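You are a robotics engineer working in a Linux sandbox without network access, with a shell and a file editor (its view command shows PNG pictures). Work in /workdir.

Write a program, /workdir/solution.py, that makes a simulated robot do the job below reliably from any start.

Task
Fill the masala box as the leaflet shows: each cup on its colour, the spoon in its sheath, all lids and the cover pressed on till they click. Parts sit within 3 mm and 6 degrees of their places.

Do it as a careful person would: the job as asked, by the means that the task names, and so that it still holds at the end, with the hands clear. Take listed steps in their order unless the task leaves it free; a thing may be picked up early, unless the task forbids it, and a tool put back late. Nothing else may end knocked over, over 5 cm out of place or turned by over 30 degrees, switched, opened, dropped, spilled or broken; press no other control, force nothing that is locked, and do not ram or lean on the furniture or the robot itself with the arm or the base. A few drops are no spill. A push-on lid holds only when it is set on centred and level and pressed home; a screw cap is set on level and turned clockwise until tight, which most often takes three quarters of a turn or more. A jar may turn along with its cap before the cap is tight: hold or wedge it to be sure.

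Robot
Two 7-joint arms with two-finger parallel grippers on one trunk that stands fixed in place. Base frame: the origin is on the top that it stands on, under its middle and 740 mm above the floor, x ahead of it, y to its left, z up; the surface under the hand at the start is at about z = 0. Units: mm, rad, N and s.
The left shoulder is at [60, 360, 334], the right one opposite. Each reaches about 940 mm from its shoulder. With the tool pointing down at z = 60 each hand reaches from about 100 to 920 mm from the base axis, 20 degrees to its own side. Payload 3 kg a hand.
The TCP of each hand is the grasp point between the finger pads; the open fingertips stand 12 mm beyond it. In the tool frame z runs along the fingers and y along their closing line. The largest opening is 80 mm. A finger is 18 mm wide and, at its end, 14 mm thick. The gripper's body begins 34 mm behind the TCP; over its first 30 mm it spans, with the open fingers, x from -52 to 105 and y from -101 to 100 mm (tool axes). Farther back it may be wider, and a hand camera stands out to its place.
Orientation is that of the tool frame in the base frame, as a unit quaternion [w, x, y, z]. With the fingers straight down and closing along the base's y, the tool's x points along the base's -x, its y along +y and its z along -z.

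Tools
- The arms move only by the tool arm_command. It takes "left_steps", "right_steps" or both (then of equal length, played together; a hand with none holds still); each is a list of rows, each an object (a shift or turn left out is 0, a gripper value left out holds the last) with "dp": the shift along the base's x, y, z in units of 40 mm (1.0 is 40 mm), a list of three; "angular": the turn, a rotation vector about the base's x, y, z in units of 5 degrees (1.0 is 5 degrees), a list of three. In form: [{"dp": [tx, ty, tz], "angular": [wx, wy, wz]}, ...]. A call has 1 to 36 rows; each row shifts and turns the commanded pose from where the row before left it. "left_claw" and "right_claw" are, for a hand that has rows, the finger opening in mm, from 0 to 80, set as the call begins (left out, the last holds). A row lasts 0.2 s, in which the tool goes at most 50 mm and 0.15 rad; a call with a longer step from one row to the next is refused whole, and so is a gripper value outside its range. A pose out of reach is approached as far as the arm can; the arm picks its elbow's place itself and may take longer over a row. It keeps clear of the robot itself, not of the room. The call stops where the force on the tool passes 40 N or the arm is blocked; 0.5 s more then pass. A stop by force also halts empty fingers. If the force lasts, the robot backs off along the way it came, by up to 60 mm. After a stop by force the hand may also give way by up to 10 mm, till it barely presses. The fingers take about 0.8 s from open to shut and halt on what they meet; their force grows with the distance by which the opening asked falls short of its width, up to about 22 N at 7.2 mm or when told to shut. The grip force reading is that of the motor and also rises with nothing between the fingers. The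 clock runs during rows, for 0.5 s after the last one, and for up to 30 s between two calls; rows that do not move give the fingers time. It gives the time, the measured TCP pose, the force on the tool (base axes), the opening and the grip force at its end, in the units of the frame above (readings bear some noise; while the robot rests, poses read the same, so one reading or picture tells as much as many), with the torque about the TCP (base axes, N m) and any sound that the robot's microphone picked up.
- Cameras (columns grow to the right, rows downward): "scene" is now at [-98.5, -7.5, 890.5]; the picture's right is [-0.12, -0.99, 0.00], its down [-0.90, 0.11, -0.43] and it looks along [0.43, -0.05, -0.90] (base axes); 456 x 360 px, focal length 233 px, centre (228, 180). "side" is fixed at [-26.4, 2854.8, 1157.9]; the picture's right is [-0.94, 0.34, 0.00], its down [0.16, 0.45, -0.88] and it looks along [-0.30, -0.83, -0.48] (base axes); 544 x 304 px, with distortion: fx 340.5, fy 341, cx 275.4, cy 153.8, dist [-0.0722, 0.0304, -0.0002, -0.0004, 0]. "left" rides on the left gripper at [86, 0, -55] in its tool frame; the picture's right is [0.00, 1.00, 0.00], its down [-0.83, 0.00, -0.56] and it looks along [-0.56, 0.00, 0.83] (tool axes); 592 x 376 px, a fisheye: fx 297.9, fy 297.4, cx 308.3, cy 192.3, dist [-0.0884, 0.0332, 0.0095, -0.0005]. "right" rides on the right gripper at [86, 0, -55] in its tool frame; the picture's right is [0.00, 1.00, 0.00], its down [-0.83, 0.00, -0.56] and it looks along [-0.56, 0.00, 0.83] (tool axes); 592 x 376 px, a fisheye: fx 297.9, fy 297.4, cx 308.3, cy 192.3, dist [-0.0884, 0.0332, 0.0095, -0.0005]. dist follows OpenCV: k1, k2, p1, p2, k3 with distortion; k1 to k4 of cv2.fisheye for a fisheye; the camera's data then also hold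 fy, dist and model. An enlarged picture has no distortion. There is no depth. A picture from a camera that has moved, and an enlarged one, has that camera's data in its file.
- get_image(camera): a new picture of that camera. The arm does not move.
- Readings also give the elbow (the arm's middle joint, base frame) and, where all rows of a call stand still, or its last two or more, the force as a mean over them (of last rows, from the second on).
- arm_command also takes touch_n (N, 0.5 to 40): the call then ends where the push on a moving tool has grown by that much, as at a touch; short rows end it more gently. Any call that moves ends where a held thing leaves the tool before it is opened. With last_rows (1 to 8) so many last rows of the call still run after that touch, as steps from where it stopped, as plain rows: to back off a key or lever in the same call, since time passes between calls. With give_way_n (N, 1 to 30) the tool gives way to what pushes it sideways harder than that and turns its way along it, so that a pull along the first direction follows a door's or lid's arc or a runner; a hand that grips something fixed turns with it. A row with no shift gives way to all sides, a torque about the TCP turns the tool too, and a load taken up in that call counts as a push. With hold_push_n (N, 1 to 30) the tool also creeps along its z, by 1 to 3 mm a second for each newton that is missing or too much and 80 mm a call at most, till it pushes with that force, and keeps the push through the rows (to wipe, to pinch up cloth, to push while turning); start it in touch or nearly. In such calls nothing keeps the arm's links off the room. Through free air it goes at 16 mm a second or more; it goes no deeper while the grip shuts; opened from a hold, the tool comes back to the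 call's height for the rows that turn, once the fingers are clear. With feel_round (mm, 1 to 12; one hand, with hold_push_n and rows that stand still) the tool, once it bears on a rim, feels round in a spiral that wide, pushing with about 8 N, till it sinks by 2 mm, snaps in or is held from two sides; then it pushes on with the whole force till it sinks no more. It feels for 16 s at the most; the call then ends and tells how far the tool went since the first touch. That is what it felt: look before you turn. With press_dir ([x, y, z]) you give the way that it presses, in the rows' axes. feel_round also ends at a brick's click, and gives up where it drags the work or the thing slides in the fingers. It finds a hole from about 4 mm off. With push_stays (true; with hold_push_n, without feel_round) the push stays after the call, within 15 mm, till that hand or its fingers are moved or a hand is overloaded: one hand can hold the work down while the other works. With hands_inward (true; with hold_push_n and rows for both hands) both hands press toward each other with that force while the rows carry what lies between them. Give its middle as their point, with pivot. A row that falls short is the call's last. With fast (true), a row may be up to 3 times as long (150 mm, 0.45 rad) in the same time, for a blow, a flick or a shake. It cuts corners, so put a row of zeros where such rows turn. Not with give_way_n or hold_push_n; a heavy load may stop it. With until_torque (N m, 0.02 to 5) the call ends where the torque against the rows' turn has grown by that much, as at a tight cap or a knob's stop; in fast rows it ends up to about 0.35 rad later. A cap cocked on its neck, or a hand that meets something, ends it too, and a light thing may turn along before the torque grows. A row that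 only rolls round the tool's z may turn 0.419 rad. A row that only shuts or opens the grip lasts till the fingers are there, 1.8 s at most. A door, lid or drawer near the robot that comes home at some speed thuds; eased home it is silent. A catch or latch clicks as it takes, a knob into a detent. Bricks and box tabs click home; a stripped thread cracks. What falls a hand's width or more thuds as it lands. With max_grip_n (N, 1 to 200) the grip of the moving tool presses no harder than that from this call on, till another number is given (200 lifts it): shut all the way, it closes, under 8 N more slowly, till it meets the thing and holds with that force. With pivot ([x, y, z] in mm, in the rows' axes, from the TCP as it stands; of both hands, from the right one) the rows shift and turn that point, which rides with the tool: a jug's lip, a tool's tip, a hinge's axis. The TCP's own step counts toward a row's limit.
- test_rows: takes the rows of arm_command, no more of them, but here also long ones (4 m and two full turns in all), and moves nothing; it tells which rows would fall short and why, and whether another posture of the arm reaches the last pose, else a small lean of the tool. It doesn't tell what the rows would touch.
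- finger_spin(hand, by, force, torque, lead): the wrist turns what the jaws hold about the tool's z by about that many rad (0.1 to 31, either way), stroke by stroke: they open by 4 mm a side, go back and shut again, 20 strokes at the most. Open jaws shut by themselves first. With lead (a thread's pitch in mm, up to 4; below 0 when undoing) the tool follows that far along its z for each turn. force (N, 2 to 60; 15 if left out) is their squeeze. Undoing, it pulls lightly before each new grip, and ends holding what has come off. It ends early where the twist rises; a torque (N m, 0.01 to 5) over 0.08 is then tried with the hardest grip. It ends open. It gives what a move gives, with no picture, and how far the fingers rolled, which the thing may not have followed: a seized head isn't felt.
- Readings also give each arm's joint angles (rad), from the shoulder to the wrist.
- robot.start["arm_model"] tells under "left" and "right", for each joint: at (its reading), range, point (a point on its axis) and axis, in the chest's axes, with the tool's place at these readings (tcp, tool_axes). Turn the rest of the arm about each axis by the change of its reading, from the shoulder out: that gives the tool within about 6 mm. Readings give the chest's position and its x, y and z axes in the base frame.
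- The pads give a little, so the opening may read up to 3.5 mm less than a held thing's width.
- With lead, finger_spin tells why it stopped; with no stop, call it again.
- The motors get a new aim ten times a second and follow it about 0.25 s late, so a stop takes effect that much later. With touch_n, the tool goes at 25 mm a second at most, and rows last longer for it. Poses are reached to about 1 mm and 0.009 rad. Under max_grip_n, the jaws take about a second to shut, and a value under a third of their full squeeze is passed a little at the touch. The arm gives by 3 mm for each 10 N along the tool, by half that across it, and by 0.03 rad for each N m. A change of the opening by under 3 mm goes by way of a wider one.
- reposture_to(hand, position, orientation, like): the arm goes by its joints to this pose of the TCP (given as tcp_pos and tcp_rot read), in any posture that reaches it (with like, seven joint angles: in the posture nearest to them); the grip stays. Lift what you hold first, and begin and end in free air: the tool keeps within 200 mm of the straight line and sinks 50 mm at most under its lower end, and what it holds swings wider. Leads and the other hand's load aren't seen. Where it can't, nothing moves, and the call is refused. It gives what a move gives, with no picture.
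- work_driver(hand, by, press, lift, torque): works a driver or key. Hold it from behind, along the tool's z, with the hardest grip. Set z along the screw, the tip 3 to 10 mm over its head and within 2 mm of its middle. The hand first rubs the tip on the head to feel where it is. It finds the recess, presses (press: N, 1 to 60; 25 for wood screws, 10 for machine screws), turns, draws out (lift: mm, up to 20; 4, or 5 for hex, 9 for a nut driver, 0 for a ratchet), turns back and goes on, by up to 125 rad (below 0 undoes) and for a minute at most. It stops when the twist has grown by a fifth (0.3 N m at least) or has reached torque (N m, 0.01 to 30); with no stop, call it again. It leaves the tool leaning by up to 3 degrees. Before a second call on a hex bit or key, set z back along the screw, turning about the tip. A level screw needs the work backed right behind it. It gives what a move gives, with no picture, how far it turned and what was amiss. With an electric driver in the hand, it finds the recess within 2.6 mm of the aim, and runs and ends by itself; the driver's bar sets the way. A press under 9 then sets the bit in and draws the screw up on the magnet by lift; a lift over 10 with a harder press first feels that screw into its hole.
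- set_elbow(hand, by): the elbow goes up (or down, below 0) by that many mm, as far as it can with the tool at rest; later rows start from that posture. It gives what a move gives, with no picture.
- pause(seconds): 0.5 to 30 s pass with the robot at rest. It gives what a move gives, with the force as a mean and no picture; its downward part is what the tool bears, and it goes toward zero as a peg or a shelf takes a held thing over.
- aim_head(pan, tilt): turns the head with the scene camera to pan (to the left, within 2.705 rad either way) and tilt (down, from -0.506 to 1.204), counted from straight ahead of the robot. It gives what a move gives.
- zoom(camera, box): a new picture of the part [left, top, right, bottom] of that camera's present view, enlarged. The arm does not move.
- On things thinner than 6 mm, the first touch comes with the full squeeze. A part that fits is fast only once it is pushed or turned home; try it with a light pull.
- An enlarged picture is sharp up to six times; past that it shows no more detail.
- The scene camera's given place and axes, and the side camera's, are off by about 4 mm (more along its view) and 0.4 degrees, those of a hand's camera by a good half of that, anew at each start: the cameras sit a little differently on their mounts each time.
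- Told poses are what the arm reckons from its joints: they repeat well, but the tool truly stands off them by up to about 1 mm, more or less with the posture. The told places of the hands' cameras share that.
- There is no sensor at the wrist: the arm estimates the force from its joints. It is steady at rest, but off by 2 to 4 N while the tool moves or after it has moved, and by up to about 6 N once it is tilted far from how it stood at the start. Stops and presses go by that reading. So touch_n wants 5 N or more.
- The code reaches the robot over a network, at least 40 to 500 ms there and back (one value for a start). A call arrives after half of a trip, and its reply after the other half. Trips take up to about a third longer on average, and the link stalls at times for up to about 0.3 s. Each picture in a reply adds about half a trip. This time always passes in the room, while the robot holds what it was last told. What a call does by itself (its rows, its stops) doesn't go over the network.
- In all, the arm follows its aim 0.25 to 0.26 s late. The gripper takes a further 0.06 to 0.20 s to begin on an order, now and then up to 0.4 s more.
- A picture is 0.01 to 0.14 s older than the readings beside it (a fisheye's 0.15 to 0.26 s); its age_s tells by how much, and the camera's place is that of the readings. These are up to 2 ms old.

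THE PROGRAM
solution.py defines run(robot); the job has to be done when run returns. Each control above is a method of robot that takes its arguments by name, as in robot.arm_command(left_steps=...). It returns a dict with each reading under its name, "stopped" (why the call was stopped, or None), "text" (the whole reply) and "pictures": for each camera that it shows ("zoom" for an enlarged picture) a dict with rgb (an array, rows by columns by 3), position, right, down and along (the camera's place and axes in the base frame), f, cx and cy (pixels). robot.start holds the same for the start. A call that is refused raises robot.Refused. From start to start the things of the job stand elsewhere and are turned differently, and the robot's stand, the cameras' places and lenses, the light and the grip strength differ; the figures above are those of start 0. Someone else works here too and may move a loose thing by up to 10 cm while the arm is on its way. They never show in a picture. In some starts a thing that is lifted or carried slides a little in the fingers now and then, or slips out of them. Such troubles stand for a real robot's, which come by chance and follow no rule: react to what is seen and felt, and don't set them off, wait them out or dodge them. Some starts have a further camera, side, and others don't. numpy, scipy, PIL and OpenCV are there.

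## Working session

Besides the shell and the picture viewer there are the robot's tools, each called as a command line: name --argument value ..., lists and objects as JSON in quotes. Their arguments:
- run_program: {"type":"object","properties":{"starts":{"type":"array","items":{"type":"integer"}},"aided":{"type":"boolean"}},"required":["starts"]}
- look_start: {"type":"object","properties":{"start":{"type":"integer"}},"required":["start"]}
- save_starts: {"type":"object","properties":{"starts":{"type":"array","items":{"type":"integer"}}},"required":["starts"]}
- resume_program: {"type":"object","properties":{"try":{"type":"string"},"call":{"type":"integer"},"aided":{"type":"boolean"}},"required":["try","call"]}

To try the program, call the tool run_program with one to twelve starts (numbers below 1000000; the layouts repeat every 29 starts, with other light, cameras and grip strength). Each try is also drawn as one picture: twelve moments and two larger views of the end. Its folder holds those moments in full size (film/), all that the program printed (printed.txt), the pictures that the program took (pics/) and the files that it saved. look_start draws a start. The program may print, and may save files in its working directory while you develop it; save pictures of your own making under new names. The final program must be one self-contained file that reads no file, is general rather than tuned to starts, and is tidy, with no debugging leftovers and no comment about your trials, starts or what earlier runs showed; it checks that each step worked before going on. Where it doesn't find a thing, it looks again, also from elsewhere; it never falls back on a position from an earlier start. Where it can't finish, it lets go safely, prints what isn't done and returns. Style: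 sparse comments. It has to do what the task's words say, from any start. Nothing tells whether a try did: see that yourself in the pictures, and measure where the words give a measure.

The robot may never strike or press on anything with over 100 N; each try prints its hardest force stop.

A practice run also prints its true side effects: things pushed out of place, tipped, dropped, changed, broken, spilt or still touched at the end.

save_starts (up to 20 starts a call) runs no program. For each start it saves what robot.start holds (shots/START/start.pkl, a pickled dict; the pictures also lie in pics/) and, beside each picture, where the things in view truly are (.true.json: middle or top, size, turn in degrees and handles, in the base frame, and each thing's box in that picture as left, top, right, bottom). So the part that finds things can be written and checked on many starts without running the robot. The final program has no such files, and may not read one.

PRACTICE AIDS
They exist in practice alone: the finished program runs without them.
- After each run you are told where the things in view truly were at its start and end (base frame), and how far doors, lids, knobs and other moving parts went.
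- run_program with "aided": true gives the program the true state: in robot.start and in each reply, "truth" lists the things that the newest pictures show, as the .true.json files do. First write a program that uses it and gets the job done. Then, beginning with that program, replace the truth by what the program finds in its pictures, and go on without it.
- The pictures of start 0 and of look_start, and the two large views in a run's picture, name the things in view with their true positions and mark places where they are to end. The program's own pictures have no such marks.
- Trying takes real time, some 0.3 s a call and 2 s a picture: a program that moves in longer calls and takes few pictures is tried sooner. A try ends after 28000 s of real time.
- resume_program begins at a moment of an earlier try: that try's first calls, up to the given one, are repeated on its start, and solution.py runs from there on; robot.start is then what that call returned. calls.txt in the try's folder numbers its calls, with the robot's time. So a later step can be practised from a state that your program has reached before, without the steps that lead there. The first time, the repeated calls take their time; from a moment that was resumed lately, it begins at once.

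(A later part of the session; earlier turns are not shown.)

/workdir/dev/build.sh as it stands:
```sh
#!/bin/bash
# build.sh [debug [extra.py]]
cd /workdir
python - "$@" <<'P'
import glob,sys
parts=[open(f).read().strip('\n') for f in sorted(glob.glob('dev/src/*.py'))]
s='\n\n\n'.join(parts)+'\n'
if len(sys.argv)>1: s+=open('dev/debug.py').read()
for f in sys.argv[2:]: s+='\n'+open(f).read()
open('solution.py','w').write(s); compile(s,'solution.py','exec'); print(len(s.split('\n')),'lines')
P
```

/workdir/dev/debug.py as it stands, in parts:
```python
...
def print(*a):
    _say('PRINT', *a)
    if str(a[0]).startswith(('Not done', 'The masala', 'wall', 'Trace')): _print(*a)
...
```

```bash
cd /workdir; cp -r dev/src dev/src_v12; dev/build.sh; cp solution.py dev/plain_040.py; python dev/unused.py | grep -v "undefined top"; grep -n "#" solution.py | cut -c1-150; grep -nE "open\(|pickle|truth|import " solution.py; awk 'length>120' solution.py | wc -l; grep -n "print(" solution.py; md5sum solution.py
```

```text
1910 lines
unused def run
42:# ---------------------------------------------------------------- geometry
97:# ---------------------------------------------------------------- pictures
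188:# ---------------------------------------------------------------- the things
190:# Radius and height of the cylinder round each kind of thing.
198:# The leaflet's order and seats, in the box's axes: x points at the sheath.
203:# Colours as log(red / green), log(green / blue), log(brightness).
307:# ---------------------------------------------------------------- fitting shapes to pictures
309:# A shape has rows of point, tangent, the normals of two faces that meet there (none: always seen), and girth.
418:        # Rims have several edges side by side: jolt the good poses by about that spacing.
427:# ---------------------------------------------------------------- finding things
682:# ---------------------------------------------------------------- finding what has fallen
779:# ---------------------------------------------------------------- the arms
784:# Balls (x, y, z, radius) round the right arm's shoulder, upper arm, elbow, forearm and wrist; the left mirrors it.
875:# ---------------------------------------------------------------- moving
1147:# ---------------------------------------------------------------- looking
1201:            # The grey shanks of the fingers give the white balance.
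1229:# ---------------------------------------------------------------- holding and placing
1231:# Opening before the grip, width when held, and squeeze.
1263:    # What lies upside down is taken across its rim, to be turned over.
1312:        # What is held too steeply for the hand to clear the table is set down on its edge.
1333:# ---------------------------------------------------------------- keeping track of the things
1566:# ---------------------------------------------------------------- handling the things
1796:# ---------------------------------------------------------------- the job
1806:        # What was missed may show now that the mounts are known.
1814:            # A spoon that is not in its holder may lie beside it.
1852:            # A lid that slips just over its cup may click on by itself.
5:from copy import copy
6:from dataclasses import dataclass, field, replace
7:from functools import partial
8:from itertools import islice, product
10:import cv2
11:import numpy as np
12:from scipy.optimize import linear_sum_assignment
13:from scipy.sparse.csgraph import dijkstra
14:from scipy.spatial.transform import Rotation
0
1732:                print(f"picking up what fell: {trouble}")
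1805:                print(f"the {arm.name} camera's mount is taken as told: {trouble}")
1886:                print(f"{name}: {trouble}")
1898:                print(f"while clearing the hands: {trouble}")
1909:    print("Not done: " + "; ".join(name for name, _ in steps) if steps else "The masala box is filled and closed.")
b356dc5b96edd82f89fa3d8684571045  solution.py
```

run_program --starts '[5001,5002,5003,5004,5005,5006,5007,5008,5009,5010,5011,5012]'

```text
start 5001: the program ran to its end; ended at 737 s after 398 calls; force stops 0; side effects: none; picture: runs/040_start5001/film.png
truly, at the start (base frame, mm): masala box middle [388.0, -191.0, 33.0], turned -87.0 degrees; salt cup middle [346.0, 192.0, 31.0], turned -163.0 degrees; turmeric cup middle [169.0, 0.0, 19.0], turned 83.0 degrees; pepper cup middle [303.0, 77.0, 31.0], turned 138.0 degrees; chilli cup middle [408.0, 105.0, 31.0], turned -90.0 degrees; cardamom cup middle [483.0, 283.0, 19.0], turned 164.0 degrees; coriander cup middle [383.0, 289.0, 19.0], turned 165.0 degrees; fenugreek cup middle [200.0, -110.0, 19.0], turned -177.0 degrees; spice spoon middle [252.0, -5.0, 41.0], turned -90.0 degrees; cup lid middle [229.0, 295.0, 12.0], turned -153.0 degrees; cup lid middle [402.0, -30.0, 24.0], turned 101.0 degrees; cup lid middle [181.0, 91.0, 12.0], turned -140.0 degrees; cup lid middle [532.0, 191.0, 23.0], turned 175.0 degrees; cup lid middle [224.0, -302.0, 12.0], turned 78.0 degrees; cup lid middle [220.0, -595.0, 24.0], turned -119.0 degrees; window cover middle [410.0, -571.0, 30.0], turned -90.0 degrees
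truly, at the end (base frame, mm): masala box middle [388.0, -191.0, 33.0], turned -87.0 degrees; salt cup middle [387.0, -192.0, 23.0], turned 160.0 degrees; turmeric cup middle [391.0, -255.0, 23.0], turned 127.0 degrees; pepper cup middle [445.0, -220.0, 23.0], turned 51.0 degrees; chilli cup middle [442.0, -156.0, 23.0], turned -177.0 degrees; cardamom cup middle [385.0, -127.0, 23.0], turned -162.0 degrees; coriander cup middle [331.0, -162.0, 23.0], turned -131.0 degrees; fenugreek cup middle [334.0, -226.0, 23.0], turned -144.0 degrees; spice spoon middle [472.0, -187.0, 33.0], turned -87.0 degrees; cup lid middle [385.0, -127.0, 46.0], turned -150.0 degrees; cup lid middle [387.0, -192.0, 46.0], turned 64.0 degrees; cup lid middle [445.0, -220.0, 46.0], turned 162.0 degrees; cup lid middle [442.0, -156.0, 46.0], turned 129.0 degrees; cup lid middle [331.0, -162.0, 46.0], turned -53.0 degrees; cup lid middle [334.0, -226.0, 46.0], turned 81.0 degrees; cup lid middle [391.0, -255.0, 46.0], turned 4.0 degrees
The masala box is filled and closed.

start 5002: the program ran to its end; ended at 745 s after 425 calls; force stops 0; side effects: none; picture: runs/040_start5002/film.png
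truly, at the start (base frame, mm): masala box middle [377.0, -273.0, 33.0], turned -84.0 degrees; salt cup middle [410.0, 44.0, 31.0], turned 80.0 degrees; turmeric cup middle [170.0, -115.0, 19.0], turned 83.0 degrees; pepper cup middle [349.0, -99.0, 28.0], turned 147.0 degrees; chilli cup middle [283.0, 244.0, 19.0], turned -41.0 degrees; cardamom cup middle [489.0, -83.0, 31.0], turned -117.0 degrees; coriander cup middle [483.0, 138.0, 31.0], turned 135.0 degrees; fenugreek cup middle [545.0, 226.0, 19.0], turned 156.0 degrees; spice spoon middle [252.0, -55.0, 41.0], turned -90.0 degrees; cup lid middle [377.0, 151.0, 24.0], turned -71.0 degrees; cup lid middle [413.0, 240.0, 12.0], turned 170.0 degrees; cup lid middle [259.0, 136.0, 24.0], turned -145.0 degrees; cup lid middle [157.0, 179.0, 12.0], turned -60.0 degrees; cup lid middle [155.0, -454.0, 12.0], turned 92.0 degrees; cup lid middle [191.0, -354.0, 12.0], turned -29.0 degrees; cup lid middle [263.0, -740.0, 12.0], turned 94.0 degrees
truly, at the end (base frame, mm): masala box middle [376.0, -273.0, 33.0], turned -86.0 degrees; salt cup middle [376.0, -274.0, 23.0], turned 114.0 degrees; turmeric cup middle [381.0, -338.0, 23.0], turned 147.0 degrees; pepper cup middle [434.0, -301.0, 23.0], turned 178.0 degrees; chilli cup middle [428.0, -237.0, 23.0], turned -7.0 degrees; cardamom cup middle [371.0, -210.0, 23.0], turned -165.0 degrees; coriander cup middle [319.0, -245.0, 23.0], turned 169.0 degrees; fenugreek cup middle [323.0, -310.0, 23.0], turned 159.0 degrees; spice spoon middle [461.0, -266.0, 33.0], turned -86.0 degrees; cup lid middle [376.0, -274.0, 46.0], turned -47.0 degrees; cup lid middle [434.0, -301.0, 46.0], turned -16.0 degrees; cup lid middle [371.0, -210.0, 46.0], turned -144.0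 degrees; cup lid middle [381.0, -338.0, 46.0], turned 44.0 degrees; cup lid middle [323.0, -310.0, 46.0], turned -75.0 degrees; cup lid middle [319.0, -245.0, 46.0], turned -55.0 degrees; cup lid middle [428.0, -237.0, 46.0], turned 178.0 degrees
The masala box is filled and closed.

start 5003: the program ran to its end; ended at 710 s after 399 calls; force stops 0; side effects: none; picture: runs/040_start5003/film.png
truly, at the start (base frame, mm): masala box middle [334.0, -256.0, 33.0], turned 15.0 degrees; salt cup middle [562.0, 36.0, 19.0], turned 80.0 degrees; turmeric cup middle [174.0, 72.0, 19.0], turned -19.0 degrees; pepper cup middle [324.0, 229.0, 19.0], turned -127.0 degrees; chilli cup middle [463.0, -19.0, 31.0], turned -19.0 degrees; cardamom cup middle [545.0, 147.0, 25.0], turned -150.0 degrees; coriander cup middle [378.0, 75.0, 31.0], turned 6.0 degrees; fenugreek cup middle [374.0, -64.0, 31.0], turned 76.0 degrees; spice spoon middle [252.0, -55.0, 41.0], turned -90.0 degrees; cup lid middle [177.0, 194.0, 12.0], turned 87.0 degrees; cup lid middle [268.0, 59.0, 24.0], turned 57.0 degrees; cup lid middle [458.0, 241.0, 12.0], turned -43.0 degrees; cup lid middle [193.0, -46.0, 19.0], turned 77.0 degrees; cup lid middle [164.0, -488.0, 12.0], turned 45.0 degrees; cup lid middle [341.0, -450.0, 24.0], turned -102.0 degrees; cup lid middle [265.0, -680.0, 24.0], turned -104.0 degrees
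truly, at the end (base frame, mm): masala box middle [334.0, -256.0, 33.0], turned 15.0 degrees; salt cup middle [335.0, -256.0, 23.0], turned 35.0 degrees; turmeric cup middle [396.0, -239.0, 23.0], turned -54.0 degrees; pepper cup middle [351.0, -194.0, 23.0], turned -52.0 degrees; chilli cup middle [289.0, -211.0, 23.0], turned -24.0 degrees; cardamom cup middle [273.0, -273.0, 23.0], turned 143.0 degrees; coriander cup middle [318.0, -318.0, 23.0], turned 101.0 degrees; fenugreek cup middle [380.0, -300.0, 23.0], turned 11.0 degrees; spice spoon middle [312.0, -174.0, 33.0], turned 15.0 degrees; cup lid middle [380.0, -300.0, 46.0], turned 62.0 degrees; cup lid middle [289.0, -211.0, 46.0], turned 41.0 degrees; cup lid middle [335.0, -256.0, 46.0], turned 32.0 degrees; cup lid middle [273.0, -273.0, 46.0], turned 142.0 degrees; cup lid middle [318.0, -318.0, 46.0], turned -100.0 degrees; cup lid middle [396.0, -239.0, 46.0], turned -65.0 degrees; cup lid middle [351.0, -194.0, 46.0], turned 1.0 degrees
The masala box is filled and closed.

start 5004: the program ran to its end; ended at 686 s after 397 calls; force stops 0; side effects: none; picture: runs/040_start5004/film.png
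truly, at the start (base frame, mm): masala box middle [389.0, -159.0, 33.0], turned 178.0 degrees; salt cup middle [487.0, 5.0, 31.0], turned -90.0 degrees; turmeric cup middle [208.0, -82.0, 19.0], turned 130.0 degrees; pepper cup middle [414.0, 109.0, 31.0], turned 74.0 degrees; chilli cup middle [324.0, -5.0, 31.0], turned -166.0 degrees; cardamom cup middle [487.0, 205.0, 31.0], turned -90.0 degrees; coriander cup middle [325.0, 221.0, 31.0], turned -178.0 degrees; fenugreek cup middle [583.0, 141.0, 19.0], turned 65.0 degrees; cup lid middle [487.0, 291.0, 12.0], turned -49.0 degrees; cup lid middle [323.0, 119.0, 24.0], turned 118.0 degrees; cup lid middle [207.0, 243.0, 19.0], turned -46.0 degrees; cup lid middle [224.0, 59.0, 24.0], turned -2.0 degrees; cup lid middle [196.0, -219.0, 12.0], turned -31.0 degrees; cup lid middle [344.0, -315.0, 20.0], turned 91.0 degrees; cup lid middle [299.0, -653.0, 12.0], turned 144.0 degrees; window cover middle [408.0, -475.0, 30.0], turned -90.0 degrees
truly, at the end (base frame, mm): masala box middle [389.0, -159.0, 33.0], turned 178.0 degrees; salt cup middle [389.0, -160.0, 23.0], turned -92.0 degrees; turmeric cup middle [324.0, -157.0, 23.0], turned 168.0 degrees; pepper cup middle [356.0, -213.0, 23.0], turned 142.0 degrees; chilli cup middle [419.0, -216.0, 23.0], turned -178.0 degrees; cardamom cup middle [453.0, -161.0, 23.0], turned -93.0 degrees; coriander cup middle [423.0, -105.0, 23.0], turned 171.0 degrees; fenugreek cup middle [360.0, -102.0, 23.0], turned 43.0 degrees; spice spoon middle [386.0, -244.0, 33.0], turned 178.0 degrees; cup lid middle [389.0, -160.0, 46.0], turned -51.0 degrees; cup lid middle [453.0, -161.0, 46.0], turned 65.0 degrees; cup lid middle [423.0, -105.0, 46.0], turned -55.0 degrees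; cup lid middle [419.0, -216.0, 46.0], turned -4.0 degrees; cup lid middle [356.0, -213.0, 46.0], turned 27.0 degrees; cup lid middle [324.0, -157.0, 46.0], turned 179.0 degrees; cup lid middle [360.0, -102.0, 46.0], turned 152.0 degrees
The masala box is filled and closed.

start 5005: the program ran to its end; ended at 785 s after 393 calls; force stops 0; side effects: none; picture: runs/040_start5005/film.png
truly, at the start (base frame, mm): masala box middle [366.0, -117.0, 33.0], turned 2.0 degrees; salt cup middle [563.0, 196.0, 19.0], turned 55.0 degrees; turmeric cup middle [363.0, 331.0, 19.0], turned 169.0 degrees; pepper cup middle [517.0, 341.0, 19.0], turned -52.0 degrees; chilli cup middle [176.0, 205.0, 19.0], turned -98.0 degrees; cardamom cup middle [468.0, 145.0, 31.0], turned 47.0 degrees; coriander cup middle [265.0, 334.0, 19.0], turned 24.0 degrees; fenugreek cup middle [308.0, 68.0, 31.0], turned -36.0 degrees; cup lid middle [192.0, 73.0, 18.0], turned -103.0 degrees; cup lid middle [375.0, 225.0, 24.0], turned 173.0 degrees; cup lid middle [398.0, 49.0, 24.0], turned 104.0 degrees; cup lid middle [195.0, -30.0, 12.0], turned -133.0 degrees; cup lid middle [230.0, -419.0, 24.0], turned -27.0 degrees; window cover middle [412.0, -407.0, 30.0], turned 0.0 degrees; masala leaflet middle [642.0, -145.0, 133.0], turned -90.0 degrees; spice board middle [372.0, 155.0, 16.0], turned -90.0 degrees
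truly, at the end (base frame, mm): masala box middle [365.0, -117.0, 33.0], turned 2.0 degrees; salt cup middle [366.0, -118.0, 23.0], turned 48.0 degrees; turmeric cup middle [430.0, -115.0, 23.0], turned -159.0 degrees; pepper cup middle [396.0, -61.0, 23.0], turned -180.0 degrees; chilli cup middle [331.0, -63.0, 23.0], turned -35.0 degrees; cardamom cup middle [302.0, -120.0, 23.0], turned 89.0 degrees; coriander cup middle [336.0, -174.0, 23.0], turned 88.0 degrees; fenugreek cup middle [400.0, -170.0, 23.0], turned 27.0 degrees; spice spoon middle [362.0, -32.0, 33.0], turned 2.0 degrees; cup lid middle [430.0, -115.0, 46.0], turned -131.0 degrees; cup lid middle [302.0, -120.0, 46.0], turned -155.0 degrees; cup lid middle [366.0, -118.0, 46.0], turned 107.0 degrees; cup lid middle [396.0, -61.0, 46.0], turned 139.0 degrees; cup lid middle [336.0, -174.0, 46.0], turned 36.0 degrees; cup lid middle [400.0, -170.0, 46.0], turned 138.0 degrees; cup lid middle [331.0, -63.0, 46.0], turned 50.0 degrees
The masala box is filled and closed.

start 5006: the program ran to its end; ended at 703 s after 417 calls; force stops 0; side effects: none; picture: runs/040_start5006/film.png
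truly, at the start (base frame, mm): masala box middle [372.0, -245.0, 33.0], turned -90.0 degrees; salt cup middle [323.0, -101.0, 27.0], turned 30.0 degrees; turmeric cup middle [337.0, 50.0, 31.0], turned 138.0 degrees; pepper cup middle [219.0, 19.0, 31.0], turned 14.0 degrees; chilli cup middle [316.0, 157.0, 31.0], turned -168.0 degrees; cardamom cup middle [554.0, 142.0, 19.0], turned -135.0 degrees; coriander cup middle [232.0, 110.0, 31.0], turned -170.0 degrees; fenugreek cup middle [492.0, 51.0, 31.0], turned 83.0 degrees; cup lid middle [526.0, 236.0, 12.0], turned 173.0 degrees; cup lid middle [435.0, 249.0, 12.0], turned 171.0 degrees; cup lid middle [175.0, 203.0, 12.0], turned -111.0 degrees; cup lid middle [170.0, -146.0, 12.0], turned -125.0 degrees; cup lid middle [195.0, -294.0, 12.0], turned 31.0 degrees; cup lid middle [363.0, -414.0, 24.0], turned -55.0 degrees; window cover middle [480.0, -610.0, 29.0], turned -160.0 degrees; masala leaflet middle [642.0, -245.0, 133.0], turned -90.0 degrees
truly, at the end (base frame, mm): masala box middle [372.0, -245.0, 33.0], turned -90.0 degrees; salt cup middle [373.0, -246.0, 23.0], turned 32.0 degrees; turmeric cup middle [373.0, -310.0, 23.0], turned -2.0 degrees; pepper cup middle [429.0, -277.0, 23.0], turned -166.0 degrees; chilli cup middle [428.0, -214.0, 23.0], turned 162.0 degrees; cardamom cup middle [373.0, -182.0, 23.0], turned -86.0 degrees; coriander cup middle [318.0, -214.0, 23.0], turned -120.0 degrees; fenugreek cup middle [317.0, -278.0, 23.0], turned 62.0 degrees; spice spoon middle [457.0, -246.0, 33.0], turned -90.0 degrees; cup lid middle [428.0, -214.0, 46.0], turned -159.0 degrees; cup lid middle [373.0, -246.0, 46.0], turned -49.0 degrees; cup lid middle [373.0, -310.0, 46.0],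 turned 68.0 degrees; cup lid middle [429.0, -277.0, 46.0], turned 5.0 degrees; cup lid middle [318.0, -214.0, 46.0], turned 122.0 degrees; cup lid middle [317.0, -278.0, 46.0], turned -30.0 degrees; cup lid middle [373.0, -182.0, 46.0], turned 83.0 degrees
The masala box is filled and closed.

start 5007: the program ran to its end; ended at 631 s after 403 calls; force stops 0; side effects: none; picture: runs/040_start5007/film.png
truly, at the start (base frame, mm): masala box middle [379.0, -142.0, 33.0], turned -91.0 degrees; salt cup middle [489.0, 227.0, 31.0], turned 37.0 degrees; turmeric cup middle [159.0, 182.0, 19.0], turned -46.0 degrees; pepper cup middle [390.0, 13.0, 31.0], turned 69.0 degrees; chilli cup middle [545.0, 144.0, 26.0], turned 175.0 degrees; cardamom cup middle [585.0, 272.0, 19.0], turned -140.0 degrees; coriander cup middle [302.0, 317.0, 19.0], turned 53.0 degrees; fenugreek cup middle [210.0, -94.0, 19.0], turned 151.0 degrees; spice spoon middle [252.0, 25.0, 41.0], turned -91.0 degrees; cup lid middle [331.0, 234.0, 24.0], turned -91.0 degrees; cup lid middle [331.0, 156.0, 24.0], turned -91.0 degrees; cup lid middle [440.0, 340.0, 12.0], turned -15.0 degrees; cup lid middle [160.0, 35.0, 12.0], turned 5.0 degrees; cup lid middle [288.0, -633.0, 12.0], turned -3.0 degrees; cup lid middle [229.0, -325.0, 24.0], turned -49.0 degrees; cup lid middle [206.0, -617.0, 12.0], turned -22.0 degrees
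truly, at the end (base frame, mm): masala box middle [379.0, -142.0, 33.0], turned -91.0 degrees; salt cup middle [379.0, -141.0, 23.0], turned -4.0 degrees; turmeric cup middle [378.0, -205.0, 23.0], turned -16.0 degrees; pepper cup middle [435.0, -174.0, 23.0], turned -2.0 degrees; chilli cup middle [435.0, -110.0, 23.0], turned 24.0 degrees; cardamom cup middle [380.0, -78.0, 23.0], turned 139.0 degrees; coriander cup middle [325.0, -109.0, 23.0], turned 32.0 degrees; fenugreek cup middle [323.0, -172.0, 23.0], turned 162.0 degrees; spice spoon middle [465.0, -142.0, 33.0], turned -91.0 degrees; cup lid middle [378.0, -205.0, 46.0], turned -51.0 degrees; cup lid middle [435.0, -110.0, 46.0], turned -121.0 degrees; cup lid middle [379.0, -141.0, 46.0], turned -115.0 degrees; cup lid middle [380.0, -78.0, 46.0], turned -56.0 degrees; cup lid middle [435.0, -174.0, 46.0], turned 16.0 degrees; cup lid middle [325.0, -109.0, 46.0], turned -89.0 degrees; cup lid middle [323.0, -172.0, 46.0], turned 68.0 degrees
The masala box is filled and closed.

start 5008: the program ran to its end; ended at 906 s after 463 calls; force stops 1, the hardest at 40 N; side effects: none; picture: runs/040_start5008/film.png
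truly, at the start (base frame, mm): masala box middle [294.0, -45.0, 33.0], turned 42.0 degrees; salt cup middle [494.0, 169.0, 31.0], turned -173.0 degrees; turmeric cup middle [408.0, 155.0, 31.0], turned -90.0 degrees; pepper cup middle [534.0, 434.0, 19.0], turned -50.0 degrees; chilli cup middle [238.0, 226.0, 31.0], turned -45.0 degrees; cardamom cup middle [238.0, 434.0, 19.0], turned 176.0 degrees; coriander cup middle [365.0, 333.0, 31.0], turned -69.0 degrees; fenugreek cup middle [324.0, 170.0, 31.0], turned -105.0 degrees; spice spoon middle [252.0, 145.0, 41.0], turned -90.0 degrees; cup lid middle [375.0, 443.0, 12.0], turned -38.0 degrees; cup lid middle [412.0, 246.0, 24.0], turned 175.0 degrees; cup lid middle [203.0, 326.0, 20.0], turned -87.0 degrees; cup lid middle [494.0, 273.0, 24.0], turned 0.0 degrees; cup lid middle [174.0, -249.0, 12.0], turned 7.0 degrees; cup lid middle [265.0, -385.0, 24.0], turned 104.0 degrees; cup lid middle [300.0, -522.0, 12.0], turned 74.0 degrees
truly, at the end (base frame, mm): masala box middle [294.0, -45.0, 33.0], turned 42.0 degrees; salt cup middle [294.0, -46.0, 23.0], turned 180.0 degrees; turmeric cup middle [342.0, -2.0, 23.0], turned -28.0 degrees; pepper cup middle [280.0, 18.0, 23.0], turned -127.0 degrees; chilli cup middle [233.0, -25.0, 23.0], turned -83.0 degrees; cardamom cup middle [247.0, -88.0, 23.0], turned -3.0 degrees; coriander cup middle [307.0, -108.0, 23.0], turned 33.0 degrees; fenugreek cup middle [355.0, -64.0, 23.0], turned 107.0 degrees; spice spoon middle [237.0, 18.0, 33.0], turned 43.0 degrees; cup lid middle [280.0, 18.0, 46.0], turned -146.0 degrees; cup lid middle [233.0, -25.0, 46.0], turned 78.0 degrees; cup lid middle [307.0, -108.0, 46.0], turned -124.0 degrees; cup lid middle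 [294.0, -46.0, 46.0], turned -8.0 degrees; cup lid middle [355.0, -64.0, 46.0], turned 180.0 degrees; cup lid middle [342.0, -2.0, 46.0], turned -54.0 degrees; cup lid middle [247.0, -88.0, 46.0], turned -95.0 degrees
The masala box is filled and closed.

start 5009: the program ran to its end; ended at 673 s after 450 calls; force stops 0; side effects: none; picture: runs/040_start5009/film.png
truly, at the start (base frame, mm): masala box middle [400.0, -158.0, 33.0], turned -87.0 degrees; salt cup middle [406.0, 190.0, 31.0], turned -13.0 degrees; turmeric cup middle [580.0, 214.0, 19.0], turned 179.0 degrees; pepper cup middle [170.0, 230.0, 19.0], turned -51.0 degrees; chilli cup middle [229.0, 149.0, 31.0], turned -95.0 degrees; cardamom cup middle [566.0, 293.0, 19.0], turned 5.0 degrees; coriander cup middle [225.0, 337.0, 19.0], turned 33.0 degrees; fenugreek cup middle [460.0, 97.0, 31.0], turned 80.0 degrees; cup lid middle [261.0, 233.0, 24.0], turned -123.0 degrees; cup lid middle [440.0, 336.0, 12.0], turned 100.0 degrees; cup lid middle [570.0, 117.0, 12.0], turned 87.0 degrees; cup lid middle [401.0, 18.0, 24.0], turned 77.0 degrees; cup lid middle [213.0, -40.0, 12.0], turned 171.0 degrees; cup lid middle [207.0, -308.0, 19.0], turned -162.0 degrees; window cover middle [424.0, -494.0, 30.0], turned -76.0 degrees; masala leaflet middle [642.0, -145.0, 133.0], turned -90.0 degrees
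truly, at the end (base frame, mm): masala box middle [337.0, -134.0, 33.0], turned -87.0 degrees; salt cup middle [338.0, -134.0, 23.0], turned -70.0 degrees; turmeric cup middle [341.0, -199.0, 23.0], turned 161.0 degrees; pepper cup middle [394.0, -163.0, 23.0], turned -178.0 degrees; chilli cup middle [391.0, -99.0, 23.0], turned -82.0 degrees; cardamom cup middle [333.0, -70.0, 23.0], turned 98.0 degrees; coriander cup middle [280.0, -106.0, 23.0], turned 76.0 degrees; fenugreek cup middle [283.0, -170.0, 23.0], turned -176.0 degrees; spice spoon middle [422.0, -129.0, 33.0], turned -87.0 degrees; cup lid middle [394.0, -163.0, 46.0], turned 70.0 degrees; cup lid middle [338.0, -134.0, 46.0], turned 63.0 degrees; cup lid middle [333.0, -70.0, 46.0], turned -170.0 degrees; cup lid middle [391.0, -99.0, 46.0], turned 59.0 degrees; cup lid middle [341.0, -199.0, 46.0], turned -36.0 degrees; cup lid middle [280.0, -106.0, 46.0], turned -165.0 degrees; cup lid middle [283.0, -170.0, 46.0], turned -179.0 degrees
The masala box is filled and closed.

start 5010: the program ran to its end; ended at 623 s after 419 calls; force stops 0; side effects: none; picture: runs/040_start5010/film.png
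truly, at the start (base frame, mm): masala box middle [372.0, -245.0, 33.0], turned -90.0 degrees; salt cup middle [447.0, -104.0, 26.0], turned 84.0 degrees; turmeric cup middle [177.0, 199.0, 19.0], turned -16.0 degrees; pepper cup middle [327.0, -73.0, 31.0], turned 170.0 degrees; chilli cup middle [437.0, 96.0, 31.0], turned 103.0 degrees; cardamom cup middle [521.0, 188.0, 31.0], turned 32.0 degrees; coriander cup middle [576.0, 78.0, 19.0], turned -70.0 degrees; fenugreek cup middle [165.0, -269.0, 19.0], turned -134.0 degrees; spice spoon middle [252.0, -55.0, 41.0], turned -90.0 degrees; cup lid middle [329.0, 155.0, 24.0], turned -90.0 degrees; cup lid middle [281.0, 251.0, 12.0], turned -63.0 degrees; cup lid middle [166.0, -86.0, 12.0], turned -167.0 degrees; cup lid middle [257.0, 18.0, 24.0], turned -62.0 degrees; cup lid middle [212.0, -453.0, 23.0], turned 162.0 degrees; cup lid middle [308.0, -390.0, 21.0], turned -94.0 degrees; cup lid middle [185.0, -656.0, 12.0], turned 142.0 degrees
truly, at the end (base frame, mm): masala box middle [372.0, -245.0, 33.0], turned -90.0 degrees; salt cup middle [371.0, -245.0, 23.0], turned 65.0 degrees; turmeric cup middle [371.0, -309.0, 23.0], turned 54.0 degrees; pepper cup middle [428.0, -278.0, 23.0], turned 20.0 degrees; chilli cup middle [427.0, -214.0, 23.0], turned -87.0 degrees; cardamom cup middle [371.0, -182.0, 23.0], turned 162.0 degrees; coriander cup middle [316.0, -213.0, 23.0], turned 170.0 degrees; fenugreek cup middle [316.0, -278.0, 23.0], turned -45.0 degrees; spice spoon middle [457.0, -246.0, 33.0], turned -90.0 degrees; cup lid middle [428.0, -278.0, 46.0], turned 110.0 degrees; cup lid middle [371.0, -182.0, 46.0], turned 27.0 degrees; cup lid middle [427.0, -214.0, 46.0], turned 34.0 degrees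; cup lid middle [371.0, -245.0, 46.0], turned 18.0 degrees; cup lid middle [316.0, -278.0, 46.0], turned -27.0 degrees; cup lid middle [316.0, -213.0, 46.0], turned 36.0 degrees; cup lid middle [371.0, -309.0, 46.0], turned -148.0 degrees
The masala box is filled and closed.

start 5011: the program ran to its end; ended at 628 s after 388 calls; force stops 0; side effects: none; picture: runs/040_start5011/film.png
truly, at the start (base frame, mm): masala box middle [390.0, -72.0, 33.0], turned -88.0 degrees; salt cup middle [501.0, 418.0, 25.0], turned -54.0 degrees; turmeric cup middle [383.0, 175.0, 31.0], turned 42.0 degrees; pepper cup middle [497.0, 121.0, 31.0], turned 83.0 degrees; chilli cup middle [239.0, 440.0, 19.0], turned 90.0 degrees; cardamom cup middle [571.0, 325.0, 19.0], turned 1.0 degrees; coriander cup middle [373.0, 451.0, 19.0], turned -135.0 degrees; fenugreek cup middle [169.0, 257.0, 19.0], turned 169.0 degrees; cup lid middle [415.0, 310.0, 24.0], turned 178.0 degrees; cup lid middle [329.0, 277.0, 24.0], turned -90.0 degrees; cup lid middle [265.0, 361.0, 24.0], turned 81.0 degrees; cup lid middle [252.0, 265.0, 24.0], turned -90.0 degrees; cup lid middle [185.0, -233.0, 18.0], turned -77.0 degrees; cup lid middle [207.0, -58.0, 12.0], turned 128.0 degrees; cup lid middle [266.0, -403.0, 24.0], turned 26.0 degrees; window cover middle [472.0, -419.0, 30.0], turned -80.0 degrees
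truly, at the end (base frame, mm): masala box middle [390.0, -71.0, 33.0], turned -88.0 degrees; salt cup middle [390.0, -72.0, 23.0], turned -84.0 degrees; turmeric cup middle [392.0, -136.0, 23.0], turned 74.0 degrees; pepper cup middle [447.0, -101.0, 23.0], turned -96.0 degrees; chilli cup middle [444.0, -37.0, 23.0], turned 71.0 degrees; cardamom cup middle [388.0, -8.0, 23.0], turned 53.0 degrees; coriander cup middle [334.0, -42.0, 23.0], turned 146.0 degrees; fenugreek cup middle [336.0, -104.0, 23.0], turned 160.0 degrees; spice spoon middle [475.0, -69.0, 33.0], turned -89.0 degrees; cup lid middle [390.0, -72.0, 46.0], turned 109.0 degrees; cup lid middle [444.0, -37.0, 46.0], turned -39.0 degrees; cup lid middle [392.0, -136.0, 46.0], turned 123.0 degrees; cup lid middle [388.0, -8.0, 46.0], turned -128.0 degrees; cup lid middle [336.0, -104.0, 46.0], turned -136.0 degrees; cup lid middle [447.0, -101.0, 46.0], turned -50.0 degrees; cup lid middle [334.0, -42.0, 46.0], turned -53.0 degrees
The masala box is filled and closed.

start 5012: the program ran to its end; ended at 1086 s after 541 calls; force stops 0; side effects: none; picture: runs/040_start5012/film.png
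truly, at the start (base frame, mm): masala box middle [419.0, -226.0, 33.0], turned 81.0 degrees; salt cup middle [465.0, 45.0, 31.0], turned 117.0 degrees; turmeric cup middle [288.0, -3.0, 31.0], turned -7.0 degrees; pepper cup middle [580.0, 64.0, 19.0], turned -22.0 degrees; chilli cup middle [385.0, 246.0, 19.0], turned 139.0 degrees; cardamom cup middle [264.0, 214.0, 26.0], turned 148.0 degrees; coriander cup middle [490.0, 224.0, 25.0], turned -79.0 degrees; fenugreek cup middle [199.0, 50.0, 25.0], turned 123.0 degrees; spice spoon middle [252.0, -55.0, 41.0], turned -90.0 degrees; cup lid middle [583.0, 149.0, 12.0], turned 22.0 degrees; cup lid middle [329.0, 77.0, 24.0], turned -90.0 degrees; cup lid middle [165.0, -121.0, 12.0], turned 81.0 degrees; cup lid middle [192.0, -231.0, 12.0], turned -7.0 degrees; cup lid middle [479.0, -391.0, 21.0], turned 105.0 degrees; cup lid middle [250.0, -339.0, 12.0], turned 35.0 degrees; cup lid middle [232.0, -699.0, 19.0], turned 144.0 degrees
truly, at the end (base frame, mm): masala box middle [417.0, -228.0, 33.0], turned 80.0 degrees; salt cup middle [417.0, -229.0, 23.0], turned 57.0 degrees; turmeric cup middle [428.0, -166.0, 23.0], turned -77.0 degrees; pepper cup middle [367.0, -187.0, 23.0], turned -24.0 degrees; chilli cup middle [357.0, -250.0, 23.0], turned 149.0 degrees; cardamom cup middle [406.0, -291.0, 23.0], turned 156.0 degrees; coriander cup middle [465.0, -270.0, 23.0], turned -70.0 degrees; fenugreek cup middle [477.0, -207.0, 23.0], turned 175.0 degrees; spice spoon middle [333.0, -214.0, 33.0], turned 79.0 degrees; cup lid middle [417.0, -229.0, 46.0], turned -38.0 degrees; cup lid middle [357.0, -250.0, 46.0], turned -120.0 degrees; cup lid middle [367.0, -187.0, 46.0], turned 77.0 degrees;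 cup lid middle [428.0, -166.0, 46.0], turned -107.0 degrees; cup lid middle [465.0, -270.0, 46.0], turned 103.0 degrees; cup lid middle [477.0, -207.0, 46.0], turned 35.0 degrees; cup lid middle [406.0, -291.0, 46.0], turned 144.0 degrees
The masala box is filled and closed.
```

```bash
cd /workdir; ls runs/040_start5008 runs/040_start5008/film; head -c 900 runs/040_start5008/calls.txt; echo; for s in 01 02 03 04 05 06 07 08 09 10 11 12; do echo "50$s: $(cat runs/040_start50$s/printed.txt | tr '\n' '|') snaps $(grep -ci 'snap\|click' runs/040_start50$s/calls.txt)"; done; grep -n -i "40 N\|passed\|blocked" runs/040_start5008/calls.txt | cut -c1-300
```

```text
runs/040_start5008:
calls.txt
film
film.png
pics
printed.txt
solution.py

runs/040_start5008/film:
00_0s.png
01_34s.png
02_72s.png
03_106s.png
04_151s.png
05_212s.png
06_301s.png
07_420s.png
08_587s.png
09_690s.png
10_809s.png
11_906s.png
1 2.7 s reposture_to
2 4.5 s reposture_to
3 6.0 s pause
4 6.4 s get_image
5 8.3 s zoom
6 9.5 s zoom
7 10.8 s zoom
8 12.1 s zoom
9 13.3 s zoom
10 14.6 s zoom
11 15.8 s zoom
12 18.8 s reposture_to
13 20.2 s pause
14 20.7 s get_image
15 22.4 s zoom
16 23.8 s zoom
17 25.4 s zoom
18 26.6 s zoom
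19 28.0 s zoom
20 29.5 s zoom
21 33.0 s reposture_to
22 34.5 s pause
23 34.9 s get_image
24 36.9 s zoom
25 38.2 s zoom
26 39.7 s zoom
27 40.9 s zoom
28 42.3 s zoom
29 44.0 s zoom
30 45.3 s zoom
31 48.3 s reposture_to
32 49.8 s pause
33 50.2 s get_image
34 52.8 s zoom
35 54.3 s zoom
36 55.8 s zoom
37 57.3 s zoom
38 59.0 s zoom
39 63.1 s reposture_to
40 65.9 s reposture_to
41 68.4 s reposture_to
42 70.8 s reposture_to
43 72.2 s pause
44 72.7 s get_image
45 75.2 s zoom
46 76.5 s zoom
47 78.1 s zoom
48 81.2 s reposture_to
49 82.7 s pause
50 83.1 s get_image
51 85.8 s zoom
52 87.1 s zoom
53 88.5 s zoom
54 9
5001: The masala box is filled and closed.| snaps 0
5002: The masala box is filled and closed.| snaps 0
5003: The masala box is filled and closed.| snaps 0
5004: The masala box is filled and closed.| snaps 0
5005: The masala box is filled and closed.| snaps 0
5006: The masala box is filled and closed.| snaps 0
5007: The masala box is filled and closed.| snaps 0
5008: The masala box is filled and closed.| snaps 0
5009: The masala box is filled and closed.| snaps 0
5010: The masala box is filled and closed.| snaps 0
5011: The masala box is filled and closed.| snaps 0
5012: The masala box is filled and closed.| snaps 0
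```

View /workdir/runs/040_start5008/film.png

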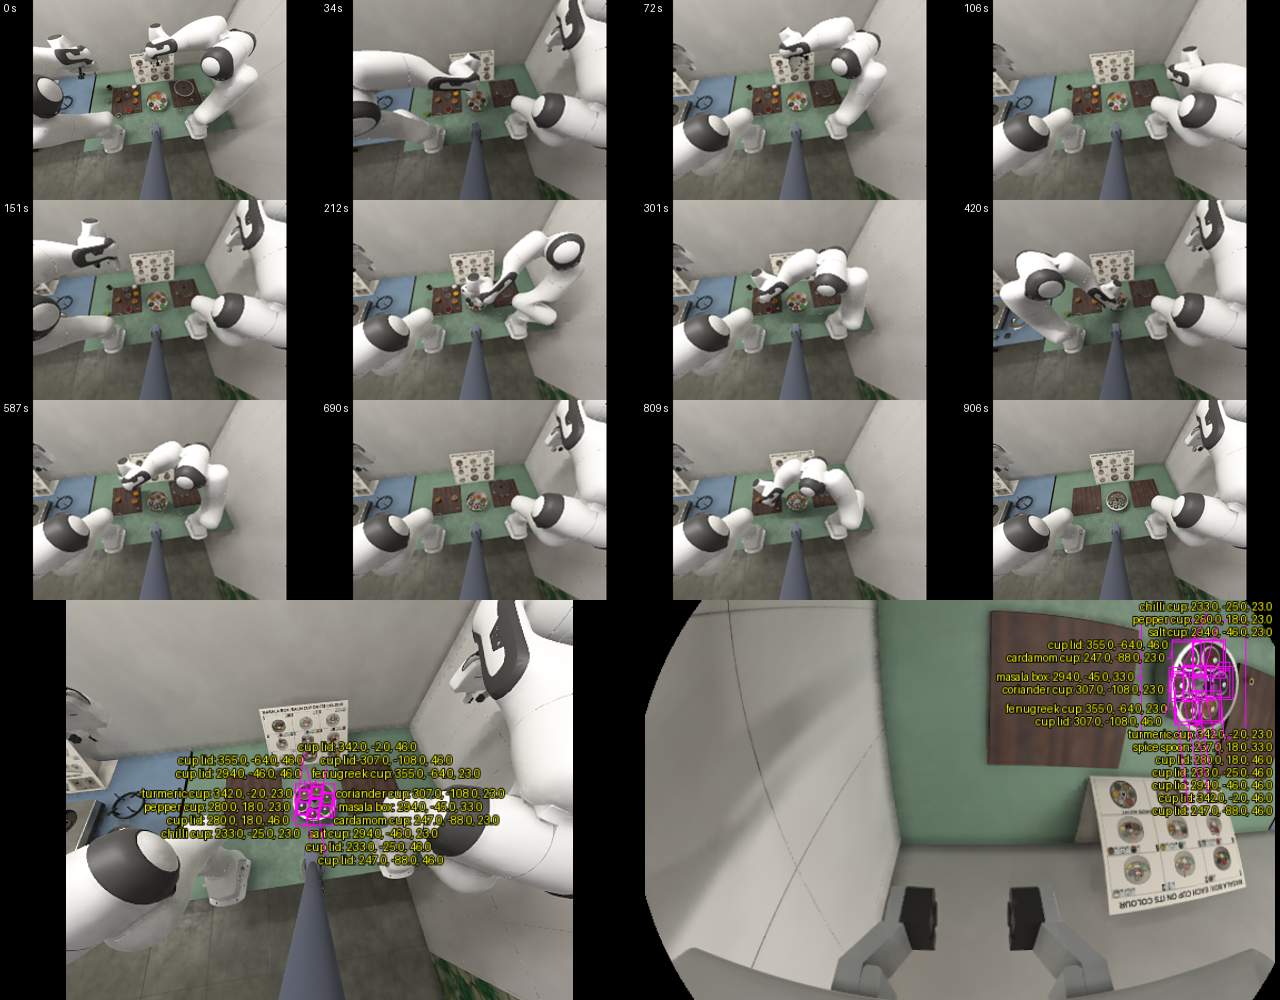

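```bash
cd /workdir; awk 'NF>4' runs/040_start5008/calls.txt | cut -c1-220 | head -50; ls runs/040_start5008/pics | tail -8; python - <<'P'
import cv2,glob,json,numpy as np
ims=[]
for s in range(5001,5013):
    f=sorted(glob.glob(f'/workdir/runs/040_start{s}/film/*.png'))[-1]; a=cv2.imread(f); ims.append(a)
print(ims[0].shape)
P
```

```text
495_zoom.json
495_zoom.png
498_left.json
498_left.png
502_zoom.json
502_zoom.png
511_zoom.json
511_zoom.png
(400, 640, 3)
```

```bash
cd /workdir; python - <<'P'
import cv2,glob,json,numpy as np
L=[l.split() for l in open('/workdir/runs/040_start5008/calls.txt')]
t0=0; out=[]
for n,t,_,k in L:
    t=float(t)
    if k=='arm_command': out.append(f"{n}:{t-t0:.1f}")
    elif k=='zoom' and out and out[-1]!='|': out.append('|')
    t0=t
print(' '.join(out))
a=cv2.imread(sorted(glob.glob('/workdir/runs/040_start5008/film/*.png'))[-1])
ims=[]
for s in range(5001,5013):
    a=cv2.imread(sorted(glob.glob(f'/workdir/runs/040_start{s}/film/*.png'))[-1])
    c=cv2.resize(a[130:270,240:420],None,fx=2.6,fy=2.6,interpolation=cv2.INTER_CUBIC); cv2.putText(c,str(s),(5,25),0,0.8,(0,255,255),2); ims.append(c)
cv2.imwrite('/workdir/dev/a.png',np.vstack([np.hstack(ims[i:i+4]) for i in (0,4,8)]))
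P
```

```text
74:3.2 | 77:3.8 | 80:3.6 | 86:3.4 | 89:3.8 | 92:3.7 | 95:2.5 | 101:2.0 102:2.8 103:1.9 104:2.4 | 110:1.9 111:3.6 112:1.4 113:2.5 | 122:6.5 | 128:1.8 129:2.8 130:1.5 131:2.4 | 137:2.0 138:3.2 139:2.4 | 145:1.6 146:5.2 147:2.2 148:1.8 149:3.3 | 158:7.2 | 164:1.7 165:2.8 166:1.4 167:2.3 | 174:1.9 175:3.4 176:2.4 | 182:1.6 183:5.7 184:1.8 185:3.2 | 194:5.7 | 201:2.2 202:2.7 203:1.6 204:2.5 | 210:2.0 211:3.3 212:3.1 | 218:1.5 219:5.4 220:2.3 221:3.1 | 228:6.3 | 237:2.0 238:2.8 239:1.5 240:2.1 | 247:2.7 248:3.2 249:2.3 | 256:1.7 257:3.9 258:1.9 259:2.4 260:3.0 | 268:2.0 269:2.7 270:1.6 271:2.3 | 277:1.6 278:5.3 279:1.4 280:3.2 | 286:8.1 | 294:1.7 295:2.8 296:1.5 297:2.4 | 305:1.9 306:3.4 307:2.3 | 313:1.5 314:5.6 315:1.9 316:3.1 | 322:6.9 | 331:2.2 332:2.7 333:1.4 334:2.4 | 341:2.0 342:3.2 343:2.3 | 349:1.8 350:3.8 351:1.4 352:2.3 353:3.9 | 361:1.9 362:2.8 363:1.6 364:2.4 | 370:1.6 371:5.0 372:2.2 373:1.8 374:3.2 | 381:8.2 | 389:2.7 390:2.9 391:1.4 392:2.3 | 398:2.1 399:4.0 400:1.4 401:2.4 402:3.2 | 409:1.9 410:2.8 411:1.6 412:2.3 | 418:1.9 419:3.4 420:2.5 | 426:1.6 427:5.6 428:1.6 429:3.1 | 432:2.3 | 448:2.4 449:3.1 450:2.0 451:2.8 | 457:1.8 458:3.3 459:1.4 460:2.1
```

View /workdir/dev/a.png

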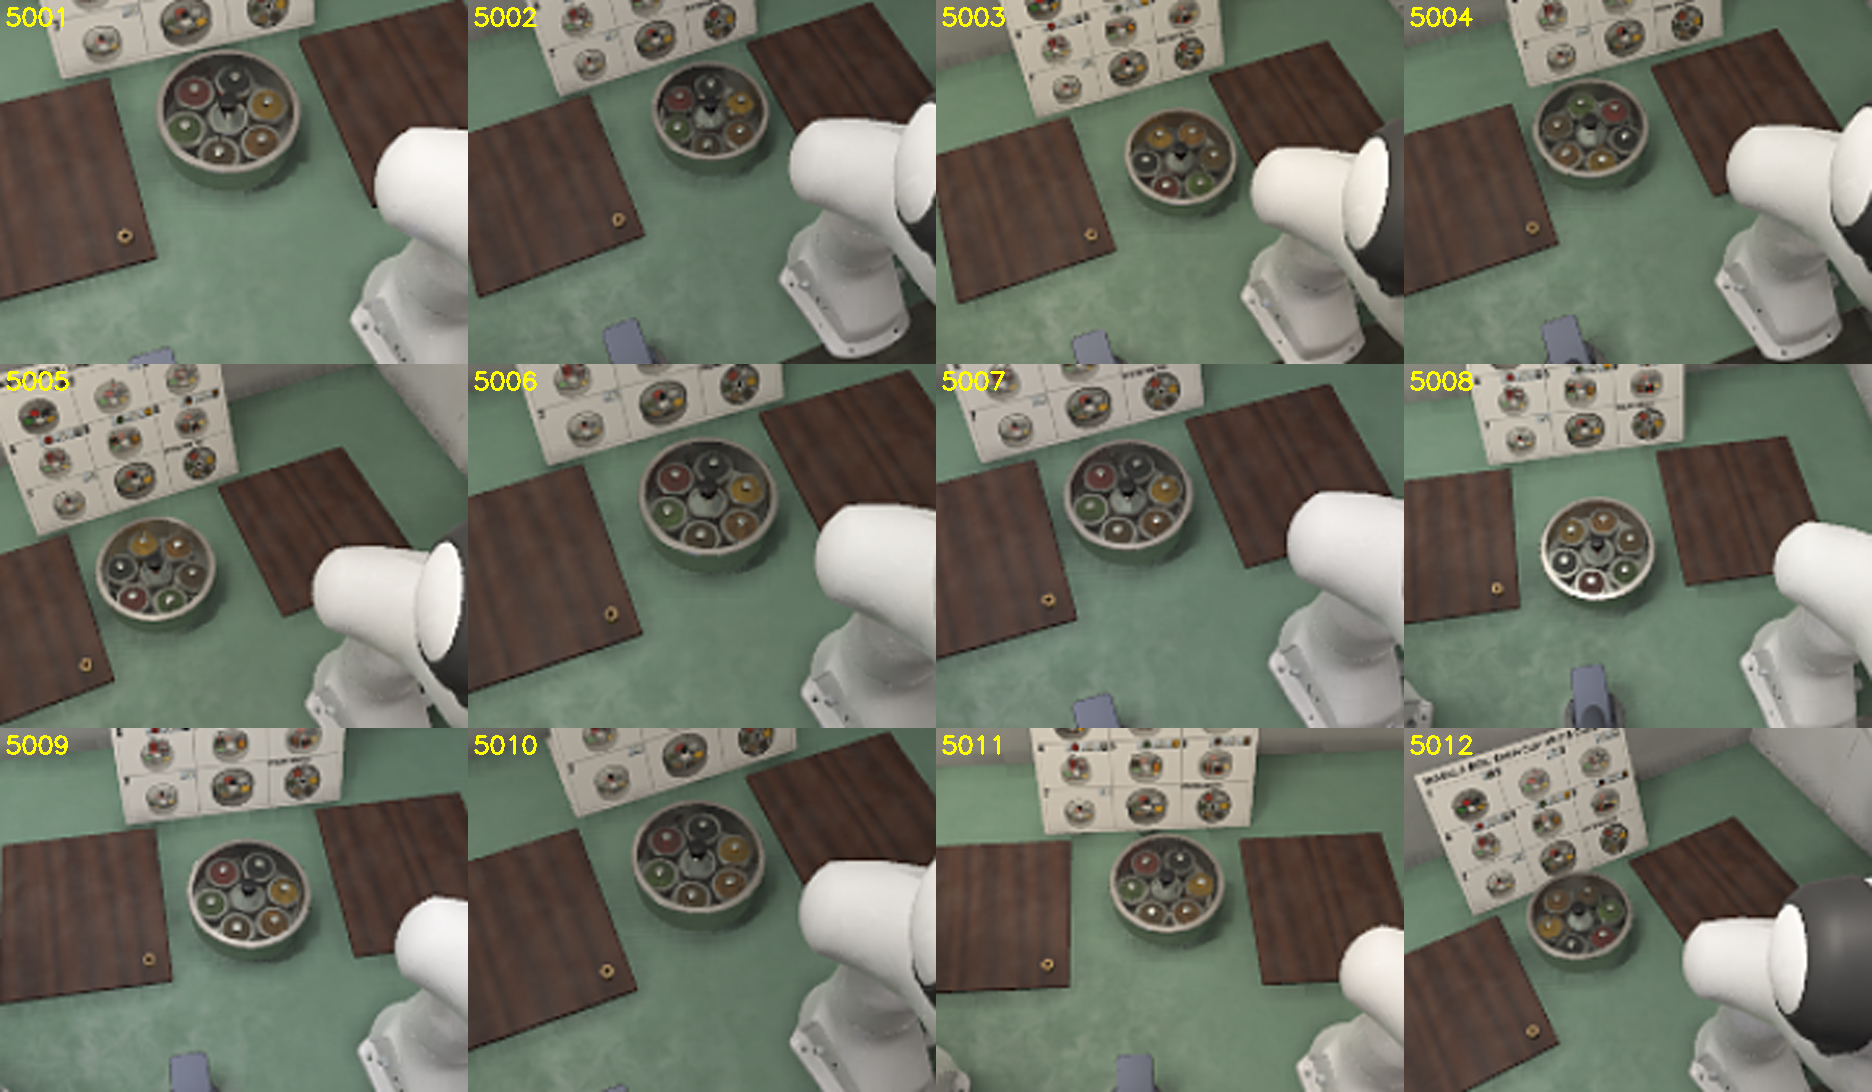

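```bash
cd /workdir; dev/build.sh debug
```

```text
2007 lines
```

run_program --starts '[5008]' --aided true

```text
start 5008: the program ran to its end; ended at 1195 s after 606 calls; force stops 0; side effects: none; picture: runs/041_start5008/film.png
truly, at the start (base frame, mm): masala box middle [294.0, -45.0, 33.0], turned 42.0 degrees; salt cup middle [494.0, 169.0, 31.0], turned -173.0 degrees; turmeric cup middle [408.0, 155.0, 31.0], turned -90.0 degrees; pepper cup middle [534.0, 434.0, 19.0], turned -50.0 degrees; chilli cup middle [238.0, 226.0, 31.0], turned -45.0 degrees; cardamom cup middle [238.0, 434.0, 19.0], turned 176.0 degrees; coriander cup middle [365.0, 333.0, 31.0], turned -69.0 degrees; fenugreek cup middle [324.0, 170.0, 31.0], turned -105.0 degrees; spice spoon middle [252.0, 145.0, 41.0], turned -90.0 degrees; cup lid middle [375.0, 443.0, 12.0], turned -38.0 degrees; cup lid middle [412.0, 246.0, 24.0], turned 175.0 degrees; cup lid middle [203.0, 326.0, 20.0], turned -87.0 degrees; cup lid middle [494.0, 273.0, 24.0], turned 0.0 degrees; cup lid middle [174.0, -249.0, 12.0], turned 7.0 degrees; cup lid middle [265.0, -385.0, 24.0], turned 104.0 degrees; cup lid middle [300.0, -522.0, 12.0], turned 74.0 degrees
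truly, at the end (base frame, mm): masala box middle [297.0, -45.0, 33.0], turned 37.0 degrees; salt cup middle [298.0, -45.0, 23.0], turned -177.0 degrees; turmeric cup middle [348.0, -6.0, 23.0], turned -113.0 degrees; pepper cup middle [288.0, 19.0, 23.0], turned -132.0 degrees; chilli cup middle [238.0, -19.0, 23.0], turned -87.0 degrees; cardamom cup middle [246.0, -83.0, 23.0], turned -157.0 degrees; coriander cup middle [305.0, -107.0, 23.0], turned 128.0 degrees; fenugreek cup middle [356.0, -70.0, 23.0], turned -117.0 degrees; spice spoon middle [245.0, 23.0, 33.0], turned 38.0 degrees; cup lid middle [288.0, 19.0, 46.0], turned -150.0 degrees; cup lid middle [238.0, -19.0, 46.0], turned 143.0 degrees; cup lid middle [305.0, -107.0, 46.0], turned 91.0 degrees; cup lid middle [298.0, -45.0, 46.0], turned -7.0 degrees; cup lid middle [246.0, -83.0, 46.0], turned 54.0 degrees; cup lid middle [356.0, -70.0, 46.0], turned -119.0 degrees; cup lid middle [348.0, -6.0, 46.0], turned 171.0 degrees
The masala box is filled and closed.
wall 1500 cpu 196 calls 604 rss 189
```

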